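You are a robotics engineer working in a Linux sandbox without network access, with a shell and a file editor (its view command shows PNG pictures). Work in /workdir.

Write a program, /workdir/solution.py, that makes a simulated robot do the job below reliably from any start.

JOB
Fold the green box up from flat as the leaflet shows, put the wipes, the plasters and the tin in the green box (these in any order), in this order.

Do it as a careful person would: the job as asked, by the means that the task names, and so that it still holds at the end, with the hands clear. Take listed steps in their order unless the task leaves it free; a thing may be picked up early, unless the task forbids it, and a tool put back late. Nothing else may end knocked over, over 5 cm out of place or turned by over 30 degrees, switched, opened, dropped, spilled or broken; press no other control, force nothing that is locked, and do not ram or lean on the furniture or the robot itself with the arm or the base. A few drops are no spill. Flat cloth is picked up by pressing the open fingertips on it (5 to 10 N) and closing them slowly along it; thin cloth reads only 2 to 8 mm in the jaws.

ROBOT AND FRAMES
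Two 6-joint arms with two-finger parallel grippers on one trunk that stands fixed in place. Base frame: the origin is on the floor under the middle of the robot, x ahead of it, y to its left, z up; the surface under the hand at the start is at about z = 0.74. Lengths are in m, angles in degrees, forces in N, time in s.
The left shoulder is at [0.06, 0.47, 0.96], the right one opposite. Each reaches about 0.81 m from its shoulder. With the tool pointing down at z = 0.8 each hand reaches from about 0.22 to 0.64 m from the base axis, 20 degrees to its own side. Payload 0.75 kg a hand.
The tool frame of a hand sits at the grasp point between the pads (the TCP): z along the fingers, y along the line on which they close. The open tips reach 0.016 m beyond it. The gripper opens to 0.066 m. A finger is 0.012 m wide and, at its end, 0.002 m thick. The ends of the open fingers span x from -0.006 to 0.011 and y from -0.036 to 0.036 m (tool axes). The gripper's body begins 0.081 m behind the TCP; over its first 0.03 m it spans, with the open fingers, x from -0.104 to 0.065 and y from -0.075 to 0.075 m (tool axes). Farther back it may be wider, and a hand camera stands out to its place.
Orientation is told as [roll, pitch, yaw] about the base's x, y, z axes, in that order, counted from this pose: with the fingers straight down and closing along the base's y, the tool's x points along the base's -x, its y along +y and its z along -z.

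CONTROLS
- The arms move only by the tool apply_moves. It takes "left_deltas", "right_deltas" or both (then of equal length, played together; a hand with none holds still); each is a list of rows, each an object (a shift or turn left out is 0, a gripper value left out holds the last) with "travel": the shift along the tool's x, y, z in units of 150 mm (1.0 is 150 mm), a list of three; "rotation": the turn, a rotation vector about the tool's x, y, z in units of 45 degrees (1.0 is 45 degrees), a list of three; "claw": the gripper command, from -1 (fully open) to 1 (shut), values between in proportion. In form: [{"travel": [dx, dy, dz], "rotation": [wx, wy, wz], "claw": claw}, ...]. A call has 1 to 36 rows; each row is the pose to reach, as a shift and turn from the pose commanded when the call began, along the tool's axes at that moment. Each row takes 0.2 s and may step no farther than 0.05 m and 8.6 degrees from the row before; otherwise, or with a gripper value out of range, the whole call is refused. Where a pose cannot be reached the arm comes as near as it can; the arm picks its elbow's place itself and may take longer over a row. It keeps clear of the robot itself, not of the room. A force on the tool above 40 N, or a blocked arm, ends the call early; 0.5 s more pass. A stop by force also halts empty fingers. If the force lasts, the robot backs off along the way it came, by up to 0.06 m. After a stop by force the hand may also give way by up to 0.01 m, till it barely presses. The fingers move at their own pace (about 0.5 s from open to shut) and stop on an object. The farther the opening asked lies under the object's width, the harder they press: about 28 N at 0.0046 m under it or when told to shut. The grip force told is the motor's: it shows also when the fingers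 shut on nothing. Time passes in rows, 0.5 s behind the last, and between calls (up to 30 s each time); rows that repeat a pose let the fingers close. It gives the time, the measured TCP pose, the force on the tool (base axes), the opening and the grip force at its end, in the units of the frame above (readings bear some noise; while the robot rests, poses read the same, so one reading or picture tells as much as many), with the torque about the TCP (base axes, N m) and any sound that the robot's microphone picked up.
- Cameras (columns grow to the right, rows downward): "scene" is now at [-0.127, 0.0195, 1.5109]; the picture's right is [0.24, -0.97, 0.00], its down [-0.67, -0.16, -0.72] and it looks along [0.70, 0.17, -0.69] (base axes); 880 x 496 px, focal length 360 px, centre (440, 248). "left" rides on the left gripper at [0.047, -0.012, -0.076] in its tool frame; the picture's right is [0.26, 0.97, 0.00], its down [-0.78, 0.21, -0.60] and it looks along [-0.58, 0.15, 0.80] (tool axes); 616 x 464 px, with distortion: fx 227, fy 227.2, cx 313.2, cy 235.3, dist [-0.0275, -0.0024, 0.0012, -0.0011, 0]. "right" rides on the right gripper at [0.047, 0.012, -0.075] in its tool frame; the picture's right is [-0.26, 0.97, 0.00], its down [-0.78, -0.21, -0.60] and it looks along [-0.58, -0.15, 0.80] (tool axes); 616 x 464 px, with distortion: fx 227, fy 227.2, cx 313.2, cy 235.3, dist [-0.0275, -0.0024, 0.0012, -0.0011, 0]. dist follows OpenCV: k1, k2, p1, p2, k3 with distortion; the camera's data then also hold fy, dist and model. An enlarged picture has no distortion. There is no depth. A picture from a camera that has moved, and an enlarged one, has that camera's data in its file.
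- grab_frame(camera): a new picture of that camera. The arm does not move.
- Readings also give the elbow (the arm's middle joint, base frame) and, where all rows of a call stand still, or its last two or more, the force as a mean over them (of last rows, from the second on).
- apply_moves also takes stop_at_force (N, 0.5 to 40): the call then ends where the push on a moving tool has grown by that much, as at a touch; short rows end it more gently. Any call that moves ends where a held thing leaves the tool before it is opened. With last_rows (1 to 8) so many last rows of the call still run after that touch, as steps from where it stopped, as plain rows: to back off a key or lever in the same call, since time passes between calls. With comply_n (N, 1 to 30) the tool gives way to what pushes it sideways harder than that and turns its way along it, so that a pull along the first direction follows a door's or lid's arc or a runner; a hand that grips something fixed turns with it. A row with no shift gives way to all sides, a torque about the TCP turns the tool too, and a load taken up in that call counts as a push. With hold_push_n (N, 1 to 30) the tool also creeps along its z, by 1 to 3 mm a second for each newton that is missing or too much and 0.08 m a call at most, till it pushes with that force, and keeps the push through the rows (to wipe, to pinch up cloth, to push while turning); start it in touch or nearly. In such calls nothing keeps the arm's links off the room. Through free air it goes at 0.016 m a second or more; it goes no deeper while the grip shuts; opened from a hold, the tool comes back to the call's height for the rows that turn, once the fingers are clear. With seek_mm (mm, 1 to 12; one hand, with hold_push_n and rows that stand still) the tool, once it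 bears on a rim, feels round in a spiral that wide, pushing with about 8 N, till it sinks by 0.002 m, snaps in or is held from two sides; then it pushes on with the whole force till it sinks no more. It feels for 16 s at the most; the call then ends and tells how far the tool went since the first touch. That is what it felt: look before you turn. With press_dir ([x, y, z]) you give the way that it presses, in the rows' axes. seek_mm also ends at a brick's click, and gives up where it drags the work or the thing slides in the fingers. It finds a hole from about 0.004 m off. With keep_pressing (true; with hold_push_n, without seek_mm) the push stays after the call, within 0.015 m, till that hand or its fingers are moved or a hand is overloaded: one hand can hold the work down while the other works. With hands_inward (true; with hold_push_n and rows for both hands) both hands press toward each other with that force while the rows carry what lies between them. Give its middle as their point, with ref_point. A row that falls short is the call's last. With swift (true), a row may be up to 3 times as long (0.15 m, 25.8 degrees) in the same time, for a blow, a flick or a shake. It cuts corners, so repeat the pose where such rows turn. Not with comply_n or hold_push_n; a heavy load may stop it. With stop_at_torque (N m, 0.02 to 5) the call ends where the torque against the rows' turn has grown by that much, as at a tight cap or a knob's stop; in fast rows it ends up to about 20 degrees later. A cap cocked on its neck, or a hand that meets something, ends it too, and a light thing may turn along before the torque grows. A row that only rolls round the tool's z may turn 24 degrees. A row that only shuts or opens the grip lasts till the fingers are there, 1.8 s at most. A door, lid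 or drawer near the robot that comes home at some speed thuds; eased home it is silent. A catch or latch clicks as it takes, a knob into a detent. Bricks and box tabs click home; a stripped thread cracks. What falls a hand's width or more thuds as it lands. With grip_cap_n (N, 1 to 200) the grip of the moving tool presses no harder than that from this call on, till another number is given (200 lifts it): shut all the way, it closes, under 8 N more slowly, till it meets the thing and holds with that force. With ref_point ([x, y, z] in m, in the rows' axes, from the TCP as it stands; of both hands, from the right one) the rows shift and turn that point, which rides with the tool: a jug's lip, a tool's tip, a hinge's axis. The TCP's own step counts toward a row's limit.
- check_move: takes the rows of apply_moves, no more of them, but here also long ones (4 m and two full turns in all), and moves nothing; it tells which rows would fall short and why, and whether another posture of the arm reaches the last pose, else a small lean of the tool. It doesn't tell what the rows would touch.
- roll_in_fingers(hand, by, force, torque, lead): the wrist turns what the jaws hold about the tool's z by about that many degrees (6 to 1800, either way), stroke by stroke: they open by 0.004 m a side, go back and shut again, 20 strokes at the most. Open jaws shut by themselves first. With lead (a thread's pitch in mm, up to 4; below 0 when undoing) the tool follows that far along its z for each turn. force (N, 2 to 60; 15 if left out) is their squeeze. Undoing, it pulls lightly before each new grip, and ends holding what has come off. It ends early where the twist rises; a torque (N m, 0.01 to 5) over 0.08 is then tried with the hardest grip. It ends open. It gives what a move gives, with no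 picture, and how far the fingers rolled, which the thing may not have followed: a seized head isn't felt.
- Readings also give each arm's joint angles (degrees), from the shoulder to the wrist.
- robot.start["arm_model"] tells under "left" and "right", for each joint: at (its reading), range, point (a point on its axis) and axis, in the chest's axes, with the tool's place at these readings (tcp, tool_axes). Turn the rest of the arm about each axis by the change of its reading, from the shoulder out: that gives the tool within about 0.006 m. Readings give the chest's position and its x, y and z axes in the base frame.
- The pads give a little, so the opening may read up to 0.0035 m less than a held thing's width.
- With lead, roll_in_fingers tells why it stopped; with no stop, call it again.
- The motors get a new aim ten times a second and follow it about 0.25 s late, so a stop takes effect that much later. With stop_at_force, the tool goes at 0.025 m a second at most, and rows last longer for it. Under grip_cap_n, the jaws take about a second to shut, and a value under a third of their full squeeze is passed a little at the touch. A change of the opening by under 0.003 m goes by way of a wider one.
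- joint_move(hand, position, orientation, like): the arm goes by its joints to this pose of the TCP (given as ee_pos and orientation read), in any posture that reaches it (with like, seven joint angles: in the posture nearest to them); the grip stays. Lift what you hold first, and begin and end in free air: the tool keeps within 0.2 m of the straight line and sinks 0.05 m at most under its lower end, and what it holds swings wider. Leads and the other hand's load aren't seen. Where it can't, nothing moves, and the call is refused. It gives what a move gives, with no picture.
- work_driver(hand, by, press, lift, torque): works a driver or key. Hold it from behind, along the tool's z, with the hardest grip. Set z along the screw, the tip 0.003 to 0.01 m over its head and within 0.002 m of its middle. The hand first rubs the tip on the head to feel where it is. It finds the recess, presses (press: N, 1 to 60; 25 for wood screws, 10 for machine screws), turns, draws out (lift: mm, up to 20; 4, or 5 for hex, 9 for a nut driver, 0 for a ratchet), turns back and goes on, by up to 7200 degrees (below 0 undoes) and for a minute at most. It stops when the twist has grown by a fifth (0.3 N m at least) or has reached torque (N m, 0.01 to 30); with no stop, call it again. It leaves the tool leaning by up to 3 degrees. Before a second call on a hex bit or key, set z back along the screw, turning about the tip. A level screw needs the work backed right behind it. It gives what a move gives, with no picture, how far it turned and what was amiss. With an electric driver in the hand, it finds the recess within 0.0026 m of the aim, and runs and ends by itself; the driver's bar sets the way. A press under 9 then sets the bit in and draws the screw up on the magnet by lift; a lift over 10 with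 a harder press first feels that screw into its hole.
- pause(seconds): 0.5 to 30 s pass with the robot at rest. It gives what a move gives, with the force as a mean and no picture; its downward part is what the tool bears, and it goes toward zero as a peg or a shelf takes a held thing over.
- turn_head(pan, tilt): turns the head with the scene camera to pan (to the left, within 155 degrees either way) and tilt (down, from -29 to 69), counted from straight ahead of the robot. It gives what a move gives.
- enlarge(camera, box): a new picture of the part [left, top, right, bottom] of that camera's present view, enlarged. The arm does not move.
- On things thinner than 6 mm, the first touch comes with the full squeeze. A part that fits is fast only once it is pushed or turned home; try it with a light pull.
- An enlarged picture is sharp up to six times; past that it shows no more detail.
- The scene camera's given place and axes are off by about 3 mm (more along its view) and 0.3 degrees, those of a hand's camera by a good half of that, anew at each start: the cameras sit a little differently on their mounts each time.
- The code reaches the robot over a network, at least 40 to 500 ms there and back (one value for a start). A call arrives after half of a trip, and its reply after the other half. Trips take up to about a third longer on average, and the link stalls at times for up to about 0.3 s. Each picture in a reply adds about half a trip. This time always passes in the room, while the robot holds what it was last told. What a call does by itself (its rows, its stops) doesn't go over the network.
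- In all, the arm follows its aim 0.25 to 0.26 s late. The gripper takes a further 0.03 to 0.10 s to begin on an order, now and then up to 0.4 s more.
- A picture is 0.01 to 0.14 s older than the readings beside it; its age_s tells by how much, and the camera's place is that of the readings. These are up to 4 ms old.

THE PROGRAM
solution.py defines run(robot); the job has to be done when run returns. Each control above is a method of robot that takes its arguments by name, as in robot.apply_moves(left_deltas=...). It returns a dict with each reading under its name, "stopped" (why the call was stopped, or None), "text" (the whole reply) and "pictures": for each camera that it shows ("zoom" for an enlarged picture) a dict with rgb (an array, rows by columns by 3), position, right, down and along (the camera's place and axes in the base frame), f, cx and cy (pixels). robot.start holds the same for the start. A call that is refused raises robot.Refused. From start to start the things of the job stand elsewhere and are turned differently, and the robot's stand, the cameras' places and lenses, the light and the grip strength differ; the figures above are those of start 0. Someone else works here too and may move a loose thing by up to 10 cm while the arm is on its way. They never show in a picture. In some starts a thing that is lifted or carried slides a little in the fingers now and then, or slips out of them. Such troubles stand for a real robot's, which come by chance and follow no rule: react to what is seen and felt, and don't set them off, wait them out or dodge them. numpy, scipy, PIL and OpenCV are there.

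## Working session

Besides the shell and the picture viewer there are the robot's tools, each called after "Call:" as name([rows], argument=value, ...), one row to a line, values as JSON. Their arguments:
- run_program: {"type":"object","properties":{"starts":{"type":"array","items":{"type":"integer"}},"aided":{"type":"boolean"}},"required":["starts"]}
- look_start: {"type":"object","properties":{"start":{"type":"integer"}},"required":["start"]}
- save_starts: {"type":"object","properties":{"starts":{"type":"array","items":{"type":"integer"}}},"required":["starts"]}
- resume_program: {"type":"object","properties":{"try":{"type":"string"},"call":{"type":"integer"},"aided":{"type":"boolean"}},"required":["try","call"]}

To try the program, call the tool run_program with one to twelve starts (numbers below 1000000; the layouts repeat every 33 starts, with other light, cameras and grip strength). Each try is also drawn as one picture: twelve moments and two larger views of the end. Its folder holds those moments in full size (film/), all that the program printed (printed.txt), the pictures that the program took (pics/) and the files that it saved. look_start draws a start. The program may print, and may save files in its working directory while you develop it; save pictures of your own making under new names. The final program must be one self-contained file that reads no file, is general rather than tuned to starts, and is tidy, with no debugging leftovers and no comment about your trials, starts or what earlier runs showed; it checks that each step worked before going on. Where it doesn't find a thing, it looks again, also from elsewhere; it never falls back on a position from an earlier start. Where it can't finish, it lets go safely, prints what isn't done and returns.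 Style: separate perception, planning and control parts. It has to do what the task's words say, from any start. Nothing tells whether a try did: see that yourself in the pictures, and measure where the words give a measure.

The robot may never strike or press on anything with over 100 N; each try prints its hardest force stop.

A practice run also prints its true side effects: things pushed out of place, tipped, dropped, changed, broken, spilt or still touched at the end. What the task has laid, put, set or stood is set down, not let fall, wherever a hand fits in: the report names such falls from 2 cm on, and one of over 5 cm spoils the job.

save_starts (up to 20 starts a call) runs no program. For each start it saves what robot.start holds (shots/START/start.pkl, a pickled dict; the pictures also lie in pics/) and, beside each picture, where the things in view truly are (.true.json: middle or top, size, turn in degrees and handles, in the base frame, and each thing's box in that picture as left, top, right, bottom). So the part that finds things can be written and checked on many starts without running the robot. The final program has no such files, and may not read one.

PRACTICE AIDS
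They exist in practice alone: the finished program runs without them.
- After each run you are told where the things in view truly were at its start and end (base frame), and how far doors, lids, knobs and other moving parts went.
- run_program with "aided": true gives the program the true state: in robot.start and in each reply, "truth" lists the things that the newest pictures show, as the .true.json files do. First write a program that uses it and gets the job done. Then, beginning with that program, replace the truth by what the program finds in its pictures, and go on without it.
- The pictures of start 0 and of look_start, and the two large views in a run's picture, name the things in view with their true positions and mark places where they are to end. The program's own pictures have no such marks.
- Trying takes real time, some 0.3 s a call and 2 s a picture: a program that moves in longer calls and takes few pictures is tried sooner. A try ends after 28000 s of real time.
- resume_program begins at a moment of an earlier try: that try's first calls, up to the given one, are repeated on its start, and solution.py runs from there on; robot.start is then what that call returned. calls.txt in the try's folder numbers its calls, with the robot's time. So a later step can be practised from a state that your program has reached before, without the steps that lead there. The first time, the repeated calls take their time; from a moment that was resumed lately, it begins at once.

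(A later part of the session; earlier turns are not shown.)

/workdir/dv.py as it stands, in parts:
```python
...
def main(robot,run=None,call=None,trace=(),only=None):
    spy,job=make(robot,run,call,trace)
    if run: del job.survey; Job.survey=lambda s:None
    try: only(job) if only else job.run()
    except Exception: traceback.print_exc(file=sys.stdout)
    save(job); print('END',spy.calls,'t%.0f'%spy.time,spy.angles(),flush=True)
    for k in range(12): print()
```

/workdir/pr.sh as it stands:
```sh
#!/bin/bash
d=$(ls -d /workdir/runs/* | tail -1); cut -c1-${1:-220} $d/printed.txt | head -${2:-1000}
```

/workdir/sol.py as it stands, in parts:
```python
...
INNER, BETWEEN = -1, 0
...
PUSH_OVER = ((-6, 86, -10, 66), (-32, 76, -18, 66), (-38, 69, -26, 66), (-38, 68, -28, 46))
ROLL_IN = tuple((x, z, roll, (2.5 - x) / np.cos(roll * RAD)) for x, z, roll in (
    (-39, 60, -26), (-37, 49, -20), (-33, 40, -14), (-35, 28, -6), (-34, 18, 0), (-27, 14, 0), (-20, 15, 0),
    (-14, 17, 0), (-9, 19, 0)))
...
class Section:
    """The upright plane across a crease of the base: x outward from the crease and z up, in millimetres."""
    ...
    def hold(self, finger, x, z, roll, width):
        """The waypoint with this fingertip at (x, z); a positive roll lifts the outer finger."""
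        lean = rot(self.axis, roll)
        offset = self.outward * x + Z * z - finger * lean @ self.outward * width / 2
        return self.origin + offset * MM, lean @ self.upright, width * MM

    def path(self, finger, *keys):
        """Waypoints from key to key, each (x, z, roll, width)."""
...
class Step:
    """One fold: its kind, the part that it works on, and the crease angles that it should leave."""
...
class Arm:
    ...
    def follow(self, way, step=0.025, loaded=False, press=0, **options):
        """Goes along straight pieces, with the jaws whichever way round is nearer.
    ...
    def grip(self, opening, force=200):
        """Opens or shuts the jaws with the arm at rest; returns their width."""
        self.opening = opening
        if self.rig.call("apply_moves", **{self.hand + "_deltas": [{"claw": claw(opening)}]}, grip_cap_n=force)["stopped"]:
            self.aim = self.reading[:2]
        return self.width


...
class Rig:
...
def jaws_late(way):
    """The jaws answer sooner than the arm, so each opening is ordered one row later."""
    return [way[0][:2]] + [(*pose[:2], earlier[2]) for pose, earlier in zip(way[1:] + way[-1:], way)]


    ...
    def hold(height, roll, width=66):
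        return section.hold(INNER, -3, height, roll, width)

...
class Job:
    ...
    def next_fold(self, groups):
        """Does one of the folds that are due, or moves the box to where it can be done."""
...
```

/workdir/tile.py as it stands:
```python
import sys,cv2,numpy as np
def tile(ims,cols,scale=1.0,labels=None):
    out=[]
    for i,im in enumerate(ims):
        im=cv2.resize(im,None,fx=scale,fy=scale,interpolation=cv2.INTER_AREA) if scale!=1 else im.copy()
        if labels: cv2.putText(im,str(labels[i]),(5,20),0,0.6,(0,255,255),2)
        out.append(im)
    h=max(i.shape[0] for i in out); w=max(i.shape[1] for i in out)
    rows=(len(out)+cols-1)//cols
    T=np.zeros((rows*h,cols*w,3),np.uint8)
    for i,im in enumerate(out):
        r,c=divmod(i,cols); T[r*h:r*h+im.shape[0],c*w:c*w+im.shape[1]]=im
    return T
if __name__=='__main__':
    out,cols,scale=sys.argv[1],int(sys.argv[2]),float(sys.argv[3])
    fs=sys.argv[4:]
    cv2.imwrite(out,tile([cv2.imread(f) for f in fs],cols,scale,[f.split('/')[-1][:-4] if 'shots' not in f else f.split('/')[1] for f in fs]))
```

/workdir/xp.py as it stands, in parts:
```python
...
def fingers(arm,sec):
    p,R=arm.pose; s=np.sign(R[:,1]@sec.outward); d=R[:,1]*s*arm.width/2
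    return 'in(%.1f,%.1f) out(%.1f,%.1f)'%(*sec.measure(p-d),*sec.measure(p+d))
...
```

```bash
cd /workdir; ./pr.sh 140 | sed -n '50,78p'; grep -n "Lt\|click" runs/048_start9/printed.txt | cut -c1-200 | tail -12
```

```text
  !! 345 [('stopped in row 2 (left hand)', 'the held thing left the tool; the commanded pose is now the measured one')]
     . 345 l w23.2 g2 F [0.3, 1.3, -0.4] (380,130,-83) F69? LF90 RF84 B89 LB90 RB85 Lo89 Lt94 Li67 Ro35
  !! 346 [('stopped in row 1 (left hand)', 'the held thing left the tool; the commanded pose is now the measured one')]
     . 346 l w31.8 g0 F [1.0, -1.6, -0.8] (380,131,-83) F69? LF89 RF84 B89 LB89 RB84 Lo88 Lt85 Li73 Ro35
  !! 347 [('stopped in row 2 (left hand)', 'the held thing left the tool; the commanded pose is now the measured one')]
     . 347 l w16.7 g0 F [-0.2, 0.2, -0.2] (380,130,-82) F69? LF90 RF84 B88 LB90 RB84 Lo90 Lt70 Li108 Ro35
     . 348 l w16.7 g0 F [1.3, -0.7, -2.0] (380,130,-82) F69? LF90 RF84 B88 LB90 RB84 Lo90 Lt70 Li108 Ro35
     . 349 l w11.7 g0 F [3.0, -2.0, -0.6] (380,131,-82) F69? LF90 RF82 B88 LB90 RB83 Lo90 Lt70 Li107 Ro35
     . 350 l w8.2 g31 F [2.2, -1.3, -0.1] (380,130,-82) F69? LF90 RF81 B88 LB90 RB83 Lo90 Lt72 Li108 Ro35
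     . 351 l w65.7 g0 F [-0.4, -0.3, -1.9] (380,130,-82) F69? LF90 RF79 B87 LB90 RB83 Lo90 Lt79 Li100 Ro35
     . 352 l w65.7 g0 F [-1.8, 1.1, -0.4] (380,130,-82) F69? LF90 RF78 B87 LB90 RB83 Lo90 Lt79 Li100 Ro35
     . 353 r w27.0 g0 F [3.8, 5.3, -0.2] (380,130,-82) F69? LF90 RF78 B88 LB90 RB82 Lo90 Lt79 Li100 Ro35
   see 356 slr s413 d0.06 err 0.5 1.6 -0.4 F+14
356 t567 move {'wall': 'F'} -> [350.  72.  53.] | (380,130,-82) F69? LF90 RF78 B88 LB90 RB82 Lo90 Lt79 Li100 Ro35
   see 360 sl s273 d0.11 err 0.6 1.5 -0.5 Li+3
   see 368 sl s286 d0.09 err 0.3 1.5 -0.2 
368 t595 tuck R {'lean': 15} | (352,70,53) F84 LF90 RF78 B87 LB90 RB81 Lo90 Lt79 Li100 Ro35
     . 369 l w29.9 g0 F [1.1, -0.5, 0.7] (352,70,53) F84 LF90? RF78 B87 LB90? RB81 Lo90? Lt79? Li100? Ro35
     . 370 r w27.0 g0 F [-1.5, -3.0, 0.6] (352,70,53) F84 LF90 RF78 B87 LB90 RB81? Lo90 Lt79 Li100 Ro35
   see 373 slr s393 d0.05 err 0.7 1.2 -0.1 
     . 374 r w49.8 g0 F [-1.1, -2.1, 0.5] (352,70,53) F84 LF90 RF78 B87 LB90 RB81? Lo90 Lt79 Li100 Ro35
     . 375 r w49.8 g0 F [0.0, 0.0, 0.5] (352,70,53) F84 LF90 RF78 B87 LB90 RB81? Lo90 Lt79 Li100 Ro35
     . 376 r w49.8 g0 F [-0.2, 1.1, 1.3] (352,70,53) F84 LF90 RF78 B87 LB90 RB81? Lo90 Lt79 Li100 Ro35
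     . 377 r w49.8 g0 F [-0.3, -4.1, 9.3] (352,70,53) F84 LF90 RF78 B84 LB90 RB81? Lo90 Lt79 Li100 Ro35
  !! 378 [('heard', 'click, click')]
     . 378 r w49.8 g0 F [-1.4, -2.2, 16.3] (353,70,53) F84 LF91 RF78 B84 LB91 RB81? Lo90 Lt80 Li100 Ro36
     . 379 r w49.8 g0 F [-0.5, -0.4, 17.4] (353,71,53) F84 LF91 RF78 B84 LB91 RB81? Lo90 Lt80 Li100 Ro36
     . 380 l w66.1 g0 F [1.1, 0.0, -0.1] (353,71,53) F84 LF91 RF78 B84 LB91 RB81? Lo90 Lt80 Li100 Ro36
     . 381 l w65.5 g0 F [4.4, -1.2, -1.0] (353,71,53) F84 LF91 RF90 B84? LB91 RB90 Lo90 Lt80 Li100 Ro90 Rt7 Ri6
9:  !! 355 [('heard', 'click, click')]
```

```bash
cd /workdir
cat >> xp.py <<'E'
def roll2(arm,box,end):
    section=Section(box,end); clicks=arm.rig.clicks
    arm.follow(section.path(INNER,*PUSH_OVER[:3]),loaded=True)
    arm.follow(jaws_late(section.path(INNER,*PUSH_OVER[2:])),loaded=True)
    keys=PUSH_OVER[-1:]+ROLL_IN[:-1]+((-10,21,0,12.5),)
    for pair in zip(keys,keys[1:]): arm.follow(section.path(INNER,*pair),loaded=True,grip_cap_n=30)
    print('CLAMP'); arm.grip(0.0085); print(fingers(arm,section))
    for z in (17,13): arm.go(*section.hold(BETWEEN,-3,z,0,0)[:2],loaded=True); print(fingers(arm,section))
    if arm.rig.clicks==clicks:
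        print('CLAMP 8'); arm.grip(0,8)
        for z in (9,6): arm.go(*section.hold(BETWEEN,-3,z,0,0)[:2],loaded=True); print(fingers(arm,section))
    locked=arm.rig.clicks>clicks
    print('OPEN'); arm.grip(0.016); arm.grip(0.03); arm.go(*section.hold(BETWEEN,-3,125,0,0)[:2])
    return True
E
cat > solution.py <<'E'
import sys; sys.path.insert(0,'/workdir')
import dv,xp,sol
sol.roll_flap=xp.roll2
def go(j):
    j.next_fold([[sol.Step('tuck','R',dict(Ro=90,Rt=90,Ri=90,RF=90,RB=90))]])
def run(robot): dv.main(robot,'057_start9',368,only=go,trace=('tuck',))
E
```

```text
(no output)
```

Call:
resume_program(try="057_start9", call=368, aided=true)

```text
start 9: the program ran to its end; ended at 657 s after 42 calls; force stops 0; side effects: none; picture: runs/058_start9/film.png
truly, at the start (base frame, m): green box middle [0.352, 0.179, 0.741], turned -60.0 degrees; wipes middle [0.447, -0.154, 0.762], turned -46.0 degrees; green box inside top [0.356, 0.181, 0.743], turned -60.0 degrees; plasters middle [0.501, -0.095, 0.759], turned -42.0 degrees; tin middle [0.555, -0.036, 0.761], turned -42.0 degrees; green box front wall middle [0.273, 0.134, 0.741], turned to 0.0 degrees (shut 90.0, open 0.0); green box right front ear middle [0.335, 0.028, 0.741], turned to 0.0 degrees (shut 90.0, open 0.0); green box left outer wall middle [0.289, 0.289, 0.741], turned to 0.0 degrees (shut 90.0, open 0.0); green box left front ear middle [0.214, 0.24, 0.741], turned to 0.0 degrees (shut 90.0, open 0.0); green box right inner wall middle [0.447, 0.012, 0.741], turned to 0.0 degrees (shut 90.0, open 0.0); green box back wall middle [0.431, 0.224, 0.741], turned to 0.0 degrees (shut 90.0, open 0.0); small bamboo board middle [0.504, -0.091, 0.743], turned -42.0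 degrees; green box left wall top middle [0.273, 0.317, 0.741], turned to 0.0 degrees (shut 90.0, open 0.0); green box right wall top middle [0.431, 0.04, 0.741], turned to 0.0 degrees (shut 90.0, open 0.0); green box right outer wall middle [0.415, 0.068, 0.741], turned to 0.0 degrees (shut 90.0, open 0.0); green box left back ear middle [0.369, 0.329, 0.741], turned to 0.0 degrees (shut 90.0, open 0.0)
truly, at the end (base frame, m): green box middle [0.349, 0.074, 0.741], turned 53.0 degrees; wipes middle [0.447, -0.154, 0.762], turned -46.0 degrees; green box inside top [0.346, 0.076, 0.743], turned 53.0 degrees; plasters middle [0.501, -0.095, 0.759], turned -42.0 degrees; tin middle [0.555, -0.036, 0.761], turned -42.0 degrees; green box right wall top middle [0.407, 0.15, 0.8], turned to 79.8 degrees (shut 90.0, open 0.0); green box left wall top middle [0.292, -0.002, 0.8], turned to 80.1 degrees (shut 90.0, open 0.0); green box right inner wall middle [0.404, 0.147, 0.772], turned to 99.4 degrees (shut 90.0, open 0.0); green box right outer wall middle [0.409, 0.153, 0.771], turned to 89.6 degrees (shut 90.0, open 0.0); green box right front ear middle [0.436, 0.128, 0.772], turned to 89.5 degrees (shut 90.0, open 0.0); green box right back ear middle [0.377, 0.172, 0.772], turned to 89.5 degrees (shut 90.0, open 0.0); green box left inner wall middle [0.294, 0.001, 0.772], turned to 99.0 degrees (shut 90.0, open 0.0); green box left outer wall middle [0.29, -0.005, 0.771], turned to 89.5 degrees (shut 90.0, open 0.0); green box left front ear middle [0.322, -0.024, 0.772], turned to 89.5 degrees (shut 90.0, open 0.0); green box left back ear middle [0.263, 0.02, 0.772], turned to 89.5 degrees (shut 90.0, open 0.0); green box front wall middle [0.401, 0.035,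 0.771], turned to 84.7 degrees (shut 90.0, open 0.0)
truly, parts that move: green box front wall turns from 90 (shut) to 0 (open) degrees: 0 at the start, 0 to 88.8 on the way, 84.7 at the end; green box right front ear turns from 90 (shut) to 0 (open) degrees: 0 at the start, 0 to 92.9 on the way, 89.5 at the end; green box left outer wall turns from 90 (shut) to 0 (open) degrees: 0 at the start, 0 to 90.4 on the way, 89.5 at the end; green box left front ear turns from 90 (shut) to 0 (open) degrees: 0 at the start, 0 to 91 on the way, 89.5 at the end; green box right inner wall turns from 90 (shut) to 0 (open) degrees: 0 at the start, 0 to 108.8 on the way, 99.4 at the end; green box back wall turns from 90 (shut) to 0 (open) degrees: 0 at the start, 0 to 89.4 on the way, 83.9 at the end; green box left wall top turns from 90 (shut) to 0 (open) degrees: 0 at the start, 0 to 80.1 on the way, 80.1 at the end; green box right wall top turns from 90 (shut) to 0 (open) degrees: 0 at the start, 0 to 92.1 on the way, 79.8 at the end
0 Lt80 Li99 Ro90 Rt92 Ri63
  !! 393 [('stopped in row 2 (left hand)', 'the held thing left the tool; the commanded pose is now the measured one')]
     . 393 l w22.5 g0 F [-0.2, -0.2, 1.2] (352,70,53) F85 LF90 RF89 B84? LB90 RB89 Lo90 Lt80 Li99 Ro89 Rt82 Ri81
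     . 394 l w22.6 g1 F [2.4, -3.0, 0.2] (353,71,53) F85 LF90 RF89 B84? LB90 RB89 Lo90 Lt80 Li99 Ro89 Rt82 Ri81
  !! 395 [('stopped in row 2 (left hand)', 'the held thing left the tool; the commanded pose is now the measured one')]
     . 395 l w30.0 g0 F [0.8, -1.7, 0.1] (353,71,53) F85 LF90 RF89 B84? LB90 RB89 Lo90 Lt80 Li99 Ro88 Rt73 Ri90
  !! 396 [('stopped in row 1 (left hand)', 'the held thing left the tool; the commanded pose is now the measured one')]
     . 396 l w16.6 g1 F [1.1, -1.5, -0.6] (352,71,53) F85 LF90 RF89 B84? LB90 RB89 Lo90 Lt80 Li99 Ro89 Rt76 Ri95
     . 397 l w12.4 g0 F [1.4, -2.3, -0.9] (350,74,54) F85 LF90 RF90 B84? LB90 RB90 Lo90 Lt80 Li99 Ro90 Rt70 Ri109
CLAMP
  !! 398 [('stopped in row 1 (left hand)', 'the held thing left the tool; the commanded pose is now the measured one')]
     . 398 l w9.2 g2 F [0.8, -0.2, 0.2] (350,75,53) F85 LF90 RF90 B84? LB90 RB90 Lo90 Lt80 Li99 Ro90 Rt71 Ri109
in(-6.3,21.7) out(2.9,21.8)
     . 399 l w11.8 g1 F [-0.6, 0.3, 0.5] (349,75,53) F85 LF90 RF90 B84? LB90 RB90 Lo90 Lt80 Li99 Ro90 Rt78 Ri101
in(-8.4,18.6) out(3.4,18.5)
     . 400 l w8.7 g18 F [-0.2, 0.5, 4.7] (349,74,53) F85 LF90 RF90 B84? LB90 RB90 Lo90 Lt80 Li99 Ro90 Rt80 Ri101
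in(-6.9,13.5) out(1.8,13.5)
CLAMP 8
     . 401 l w8.6 g18 F [-0.3, 1.3, 4.5] (349,74,53) F85 LF90 RF90 B84? LB90 RB90 Lo90 Lt80 Li99 Ro90 Rt80 Ri101
     . 402 l w8.6 g19 F [-2.7, 2.4, 10.3] (349,74,53) F85 LF90 RF90 B84? LB90 RB90 Lo90 Lt80 Li99 Ro90 Rt80 Ri100
in(-6.5,13.1) out(2.1,13.1)
     . 403 l w8.6 g19 F [-4.5, 4.5, 14.3] (349,74,53) F85 LF90 RF90 B84? LB90 RB90 Lo90 Lt80 Li99 Ro90 Rt80 Ri100
in(-6.5,13.0) out(2.1,12.9)
OPEN
     . 404 l w15.6 g0 F [-1.1, 0.0, 0.3] (349,74,53) F85 LF90 RF90 B84? LB90 RB90 Lo90 Lt80 Li99 Ro90 Rt80 Ri99
     . 405 l w30.6 g0 F [0.3, -0.1, 0.1] (349,74,53) F85 LF90 RF90 B84? LB90 RB90 Lo90 Lt80 Li99 Ro90 Rt80 Ri99
     . 406 l w30.6 g0 F [0.5, -0.6, -2.1] (349,74,53) F85 LF90 RF90 B84? LB90 RB90 Lo90 Lt80 Li99 Ro90 Rt80 Ri99
     . 407 r w50.0 g0 F [1.4, 3.0, 0.5] (349,74,53) F85 LF90 RF90 B84? LB90 RB90 Lo90 Lt80 Li99 Ro90 Rt80 Ri99
   see 410 slr s435 d0.05 err 0.6 1.3 0.1 Li+4
END 410 t655 (349,74,53) F85 LF90 RF90 B84? LB90 RB90 Lo90 Lt80 Li99 Ro90 Rt80 Ri99
```

```bash
cd /workdir && wc -l src/*.py *.py && cat build.py
```

```text
   202 src/a_geo.py
   236 src/b_see.py
   130 src/c_find.py
   354 src/e_plan.py
   429 src/g_ctl.py
   228 src/h_job.py
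     4 build.py
   197 ctl.py
    71 dev.py
    87 dv.py
    50 ex3.py
   100 ex4.py
    54 ex5.py
    81 ex6.py
    61 kin.py
   134 lib.py
    28 lk.py
  1579 sol.py
     6 solution.py
    10 summ.py
    11 t1.py
    18 t2.py
    17 tile.py
    14 top.py
    26 tv.py
   285 vis.py
    40 xp.py
  4452 total
import glob,sys
code=''.join(open(f).read() for f in sorted(glob.glob('/workdir/src/[a-z]_*.py')))
open('/workdir/sol.py','w').write(code)
if 'final' in sys.argv: open('/workdir/solution.py','w').write(code)
```

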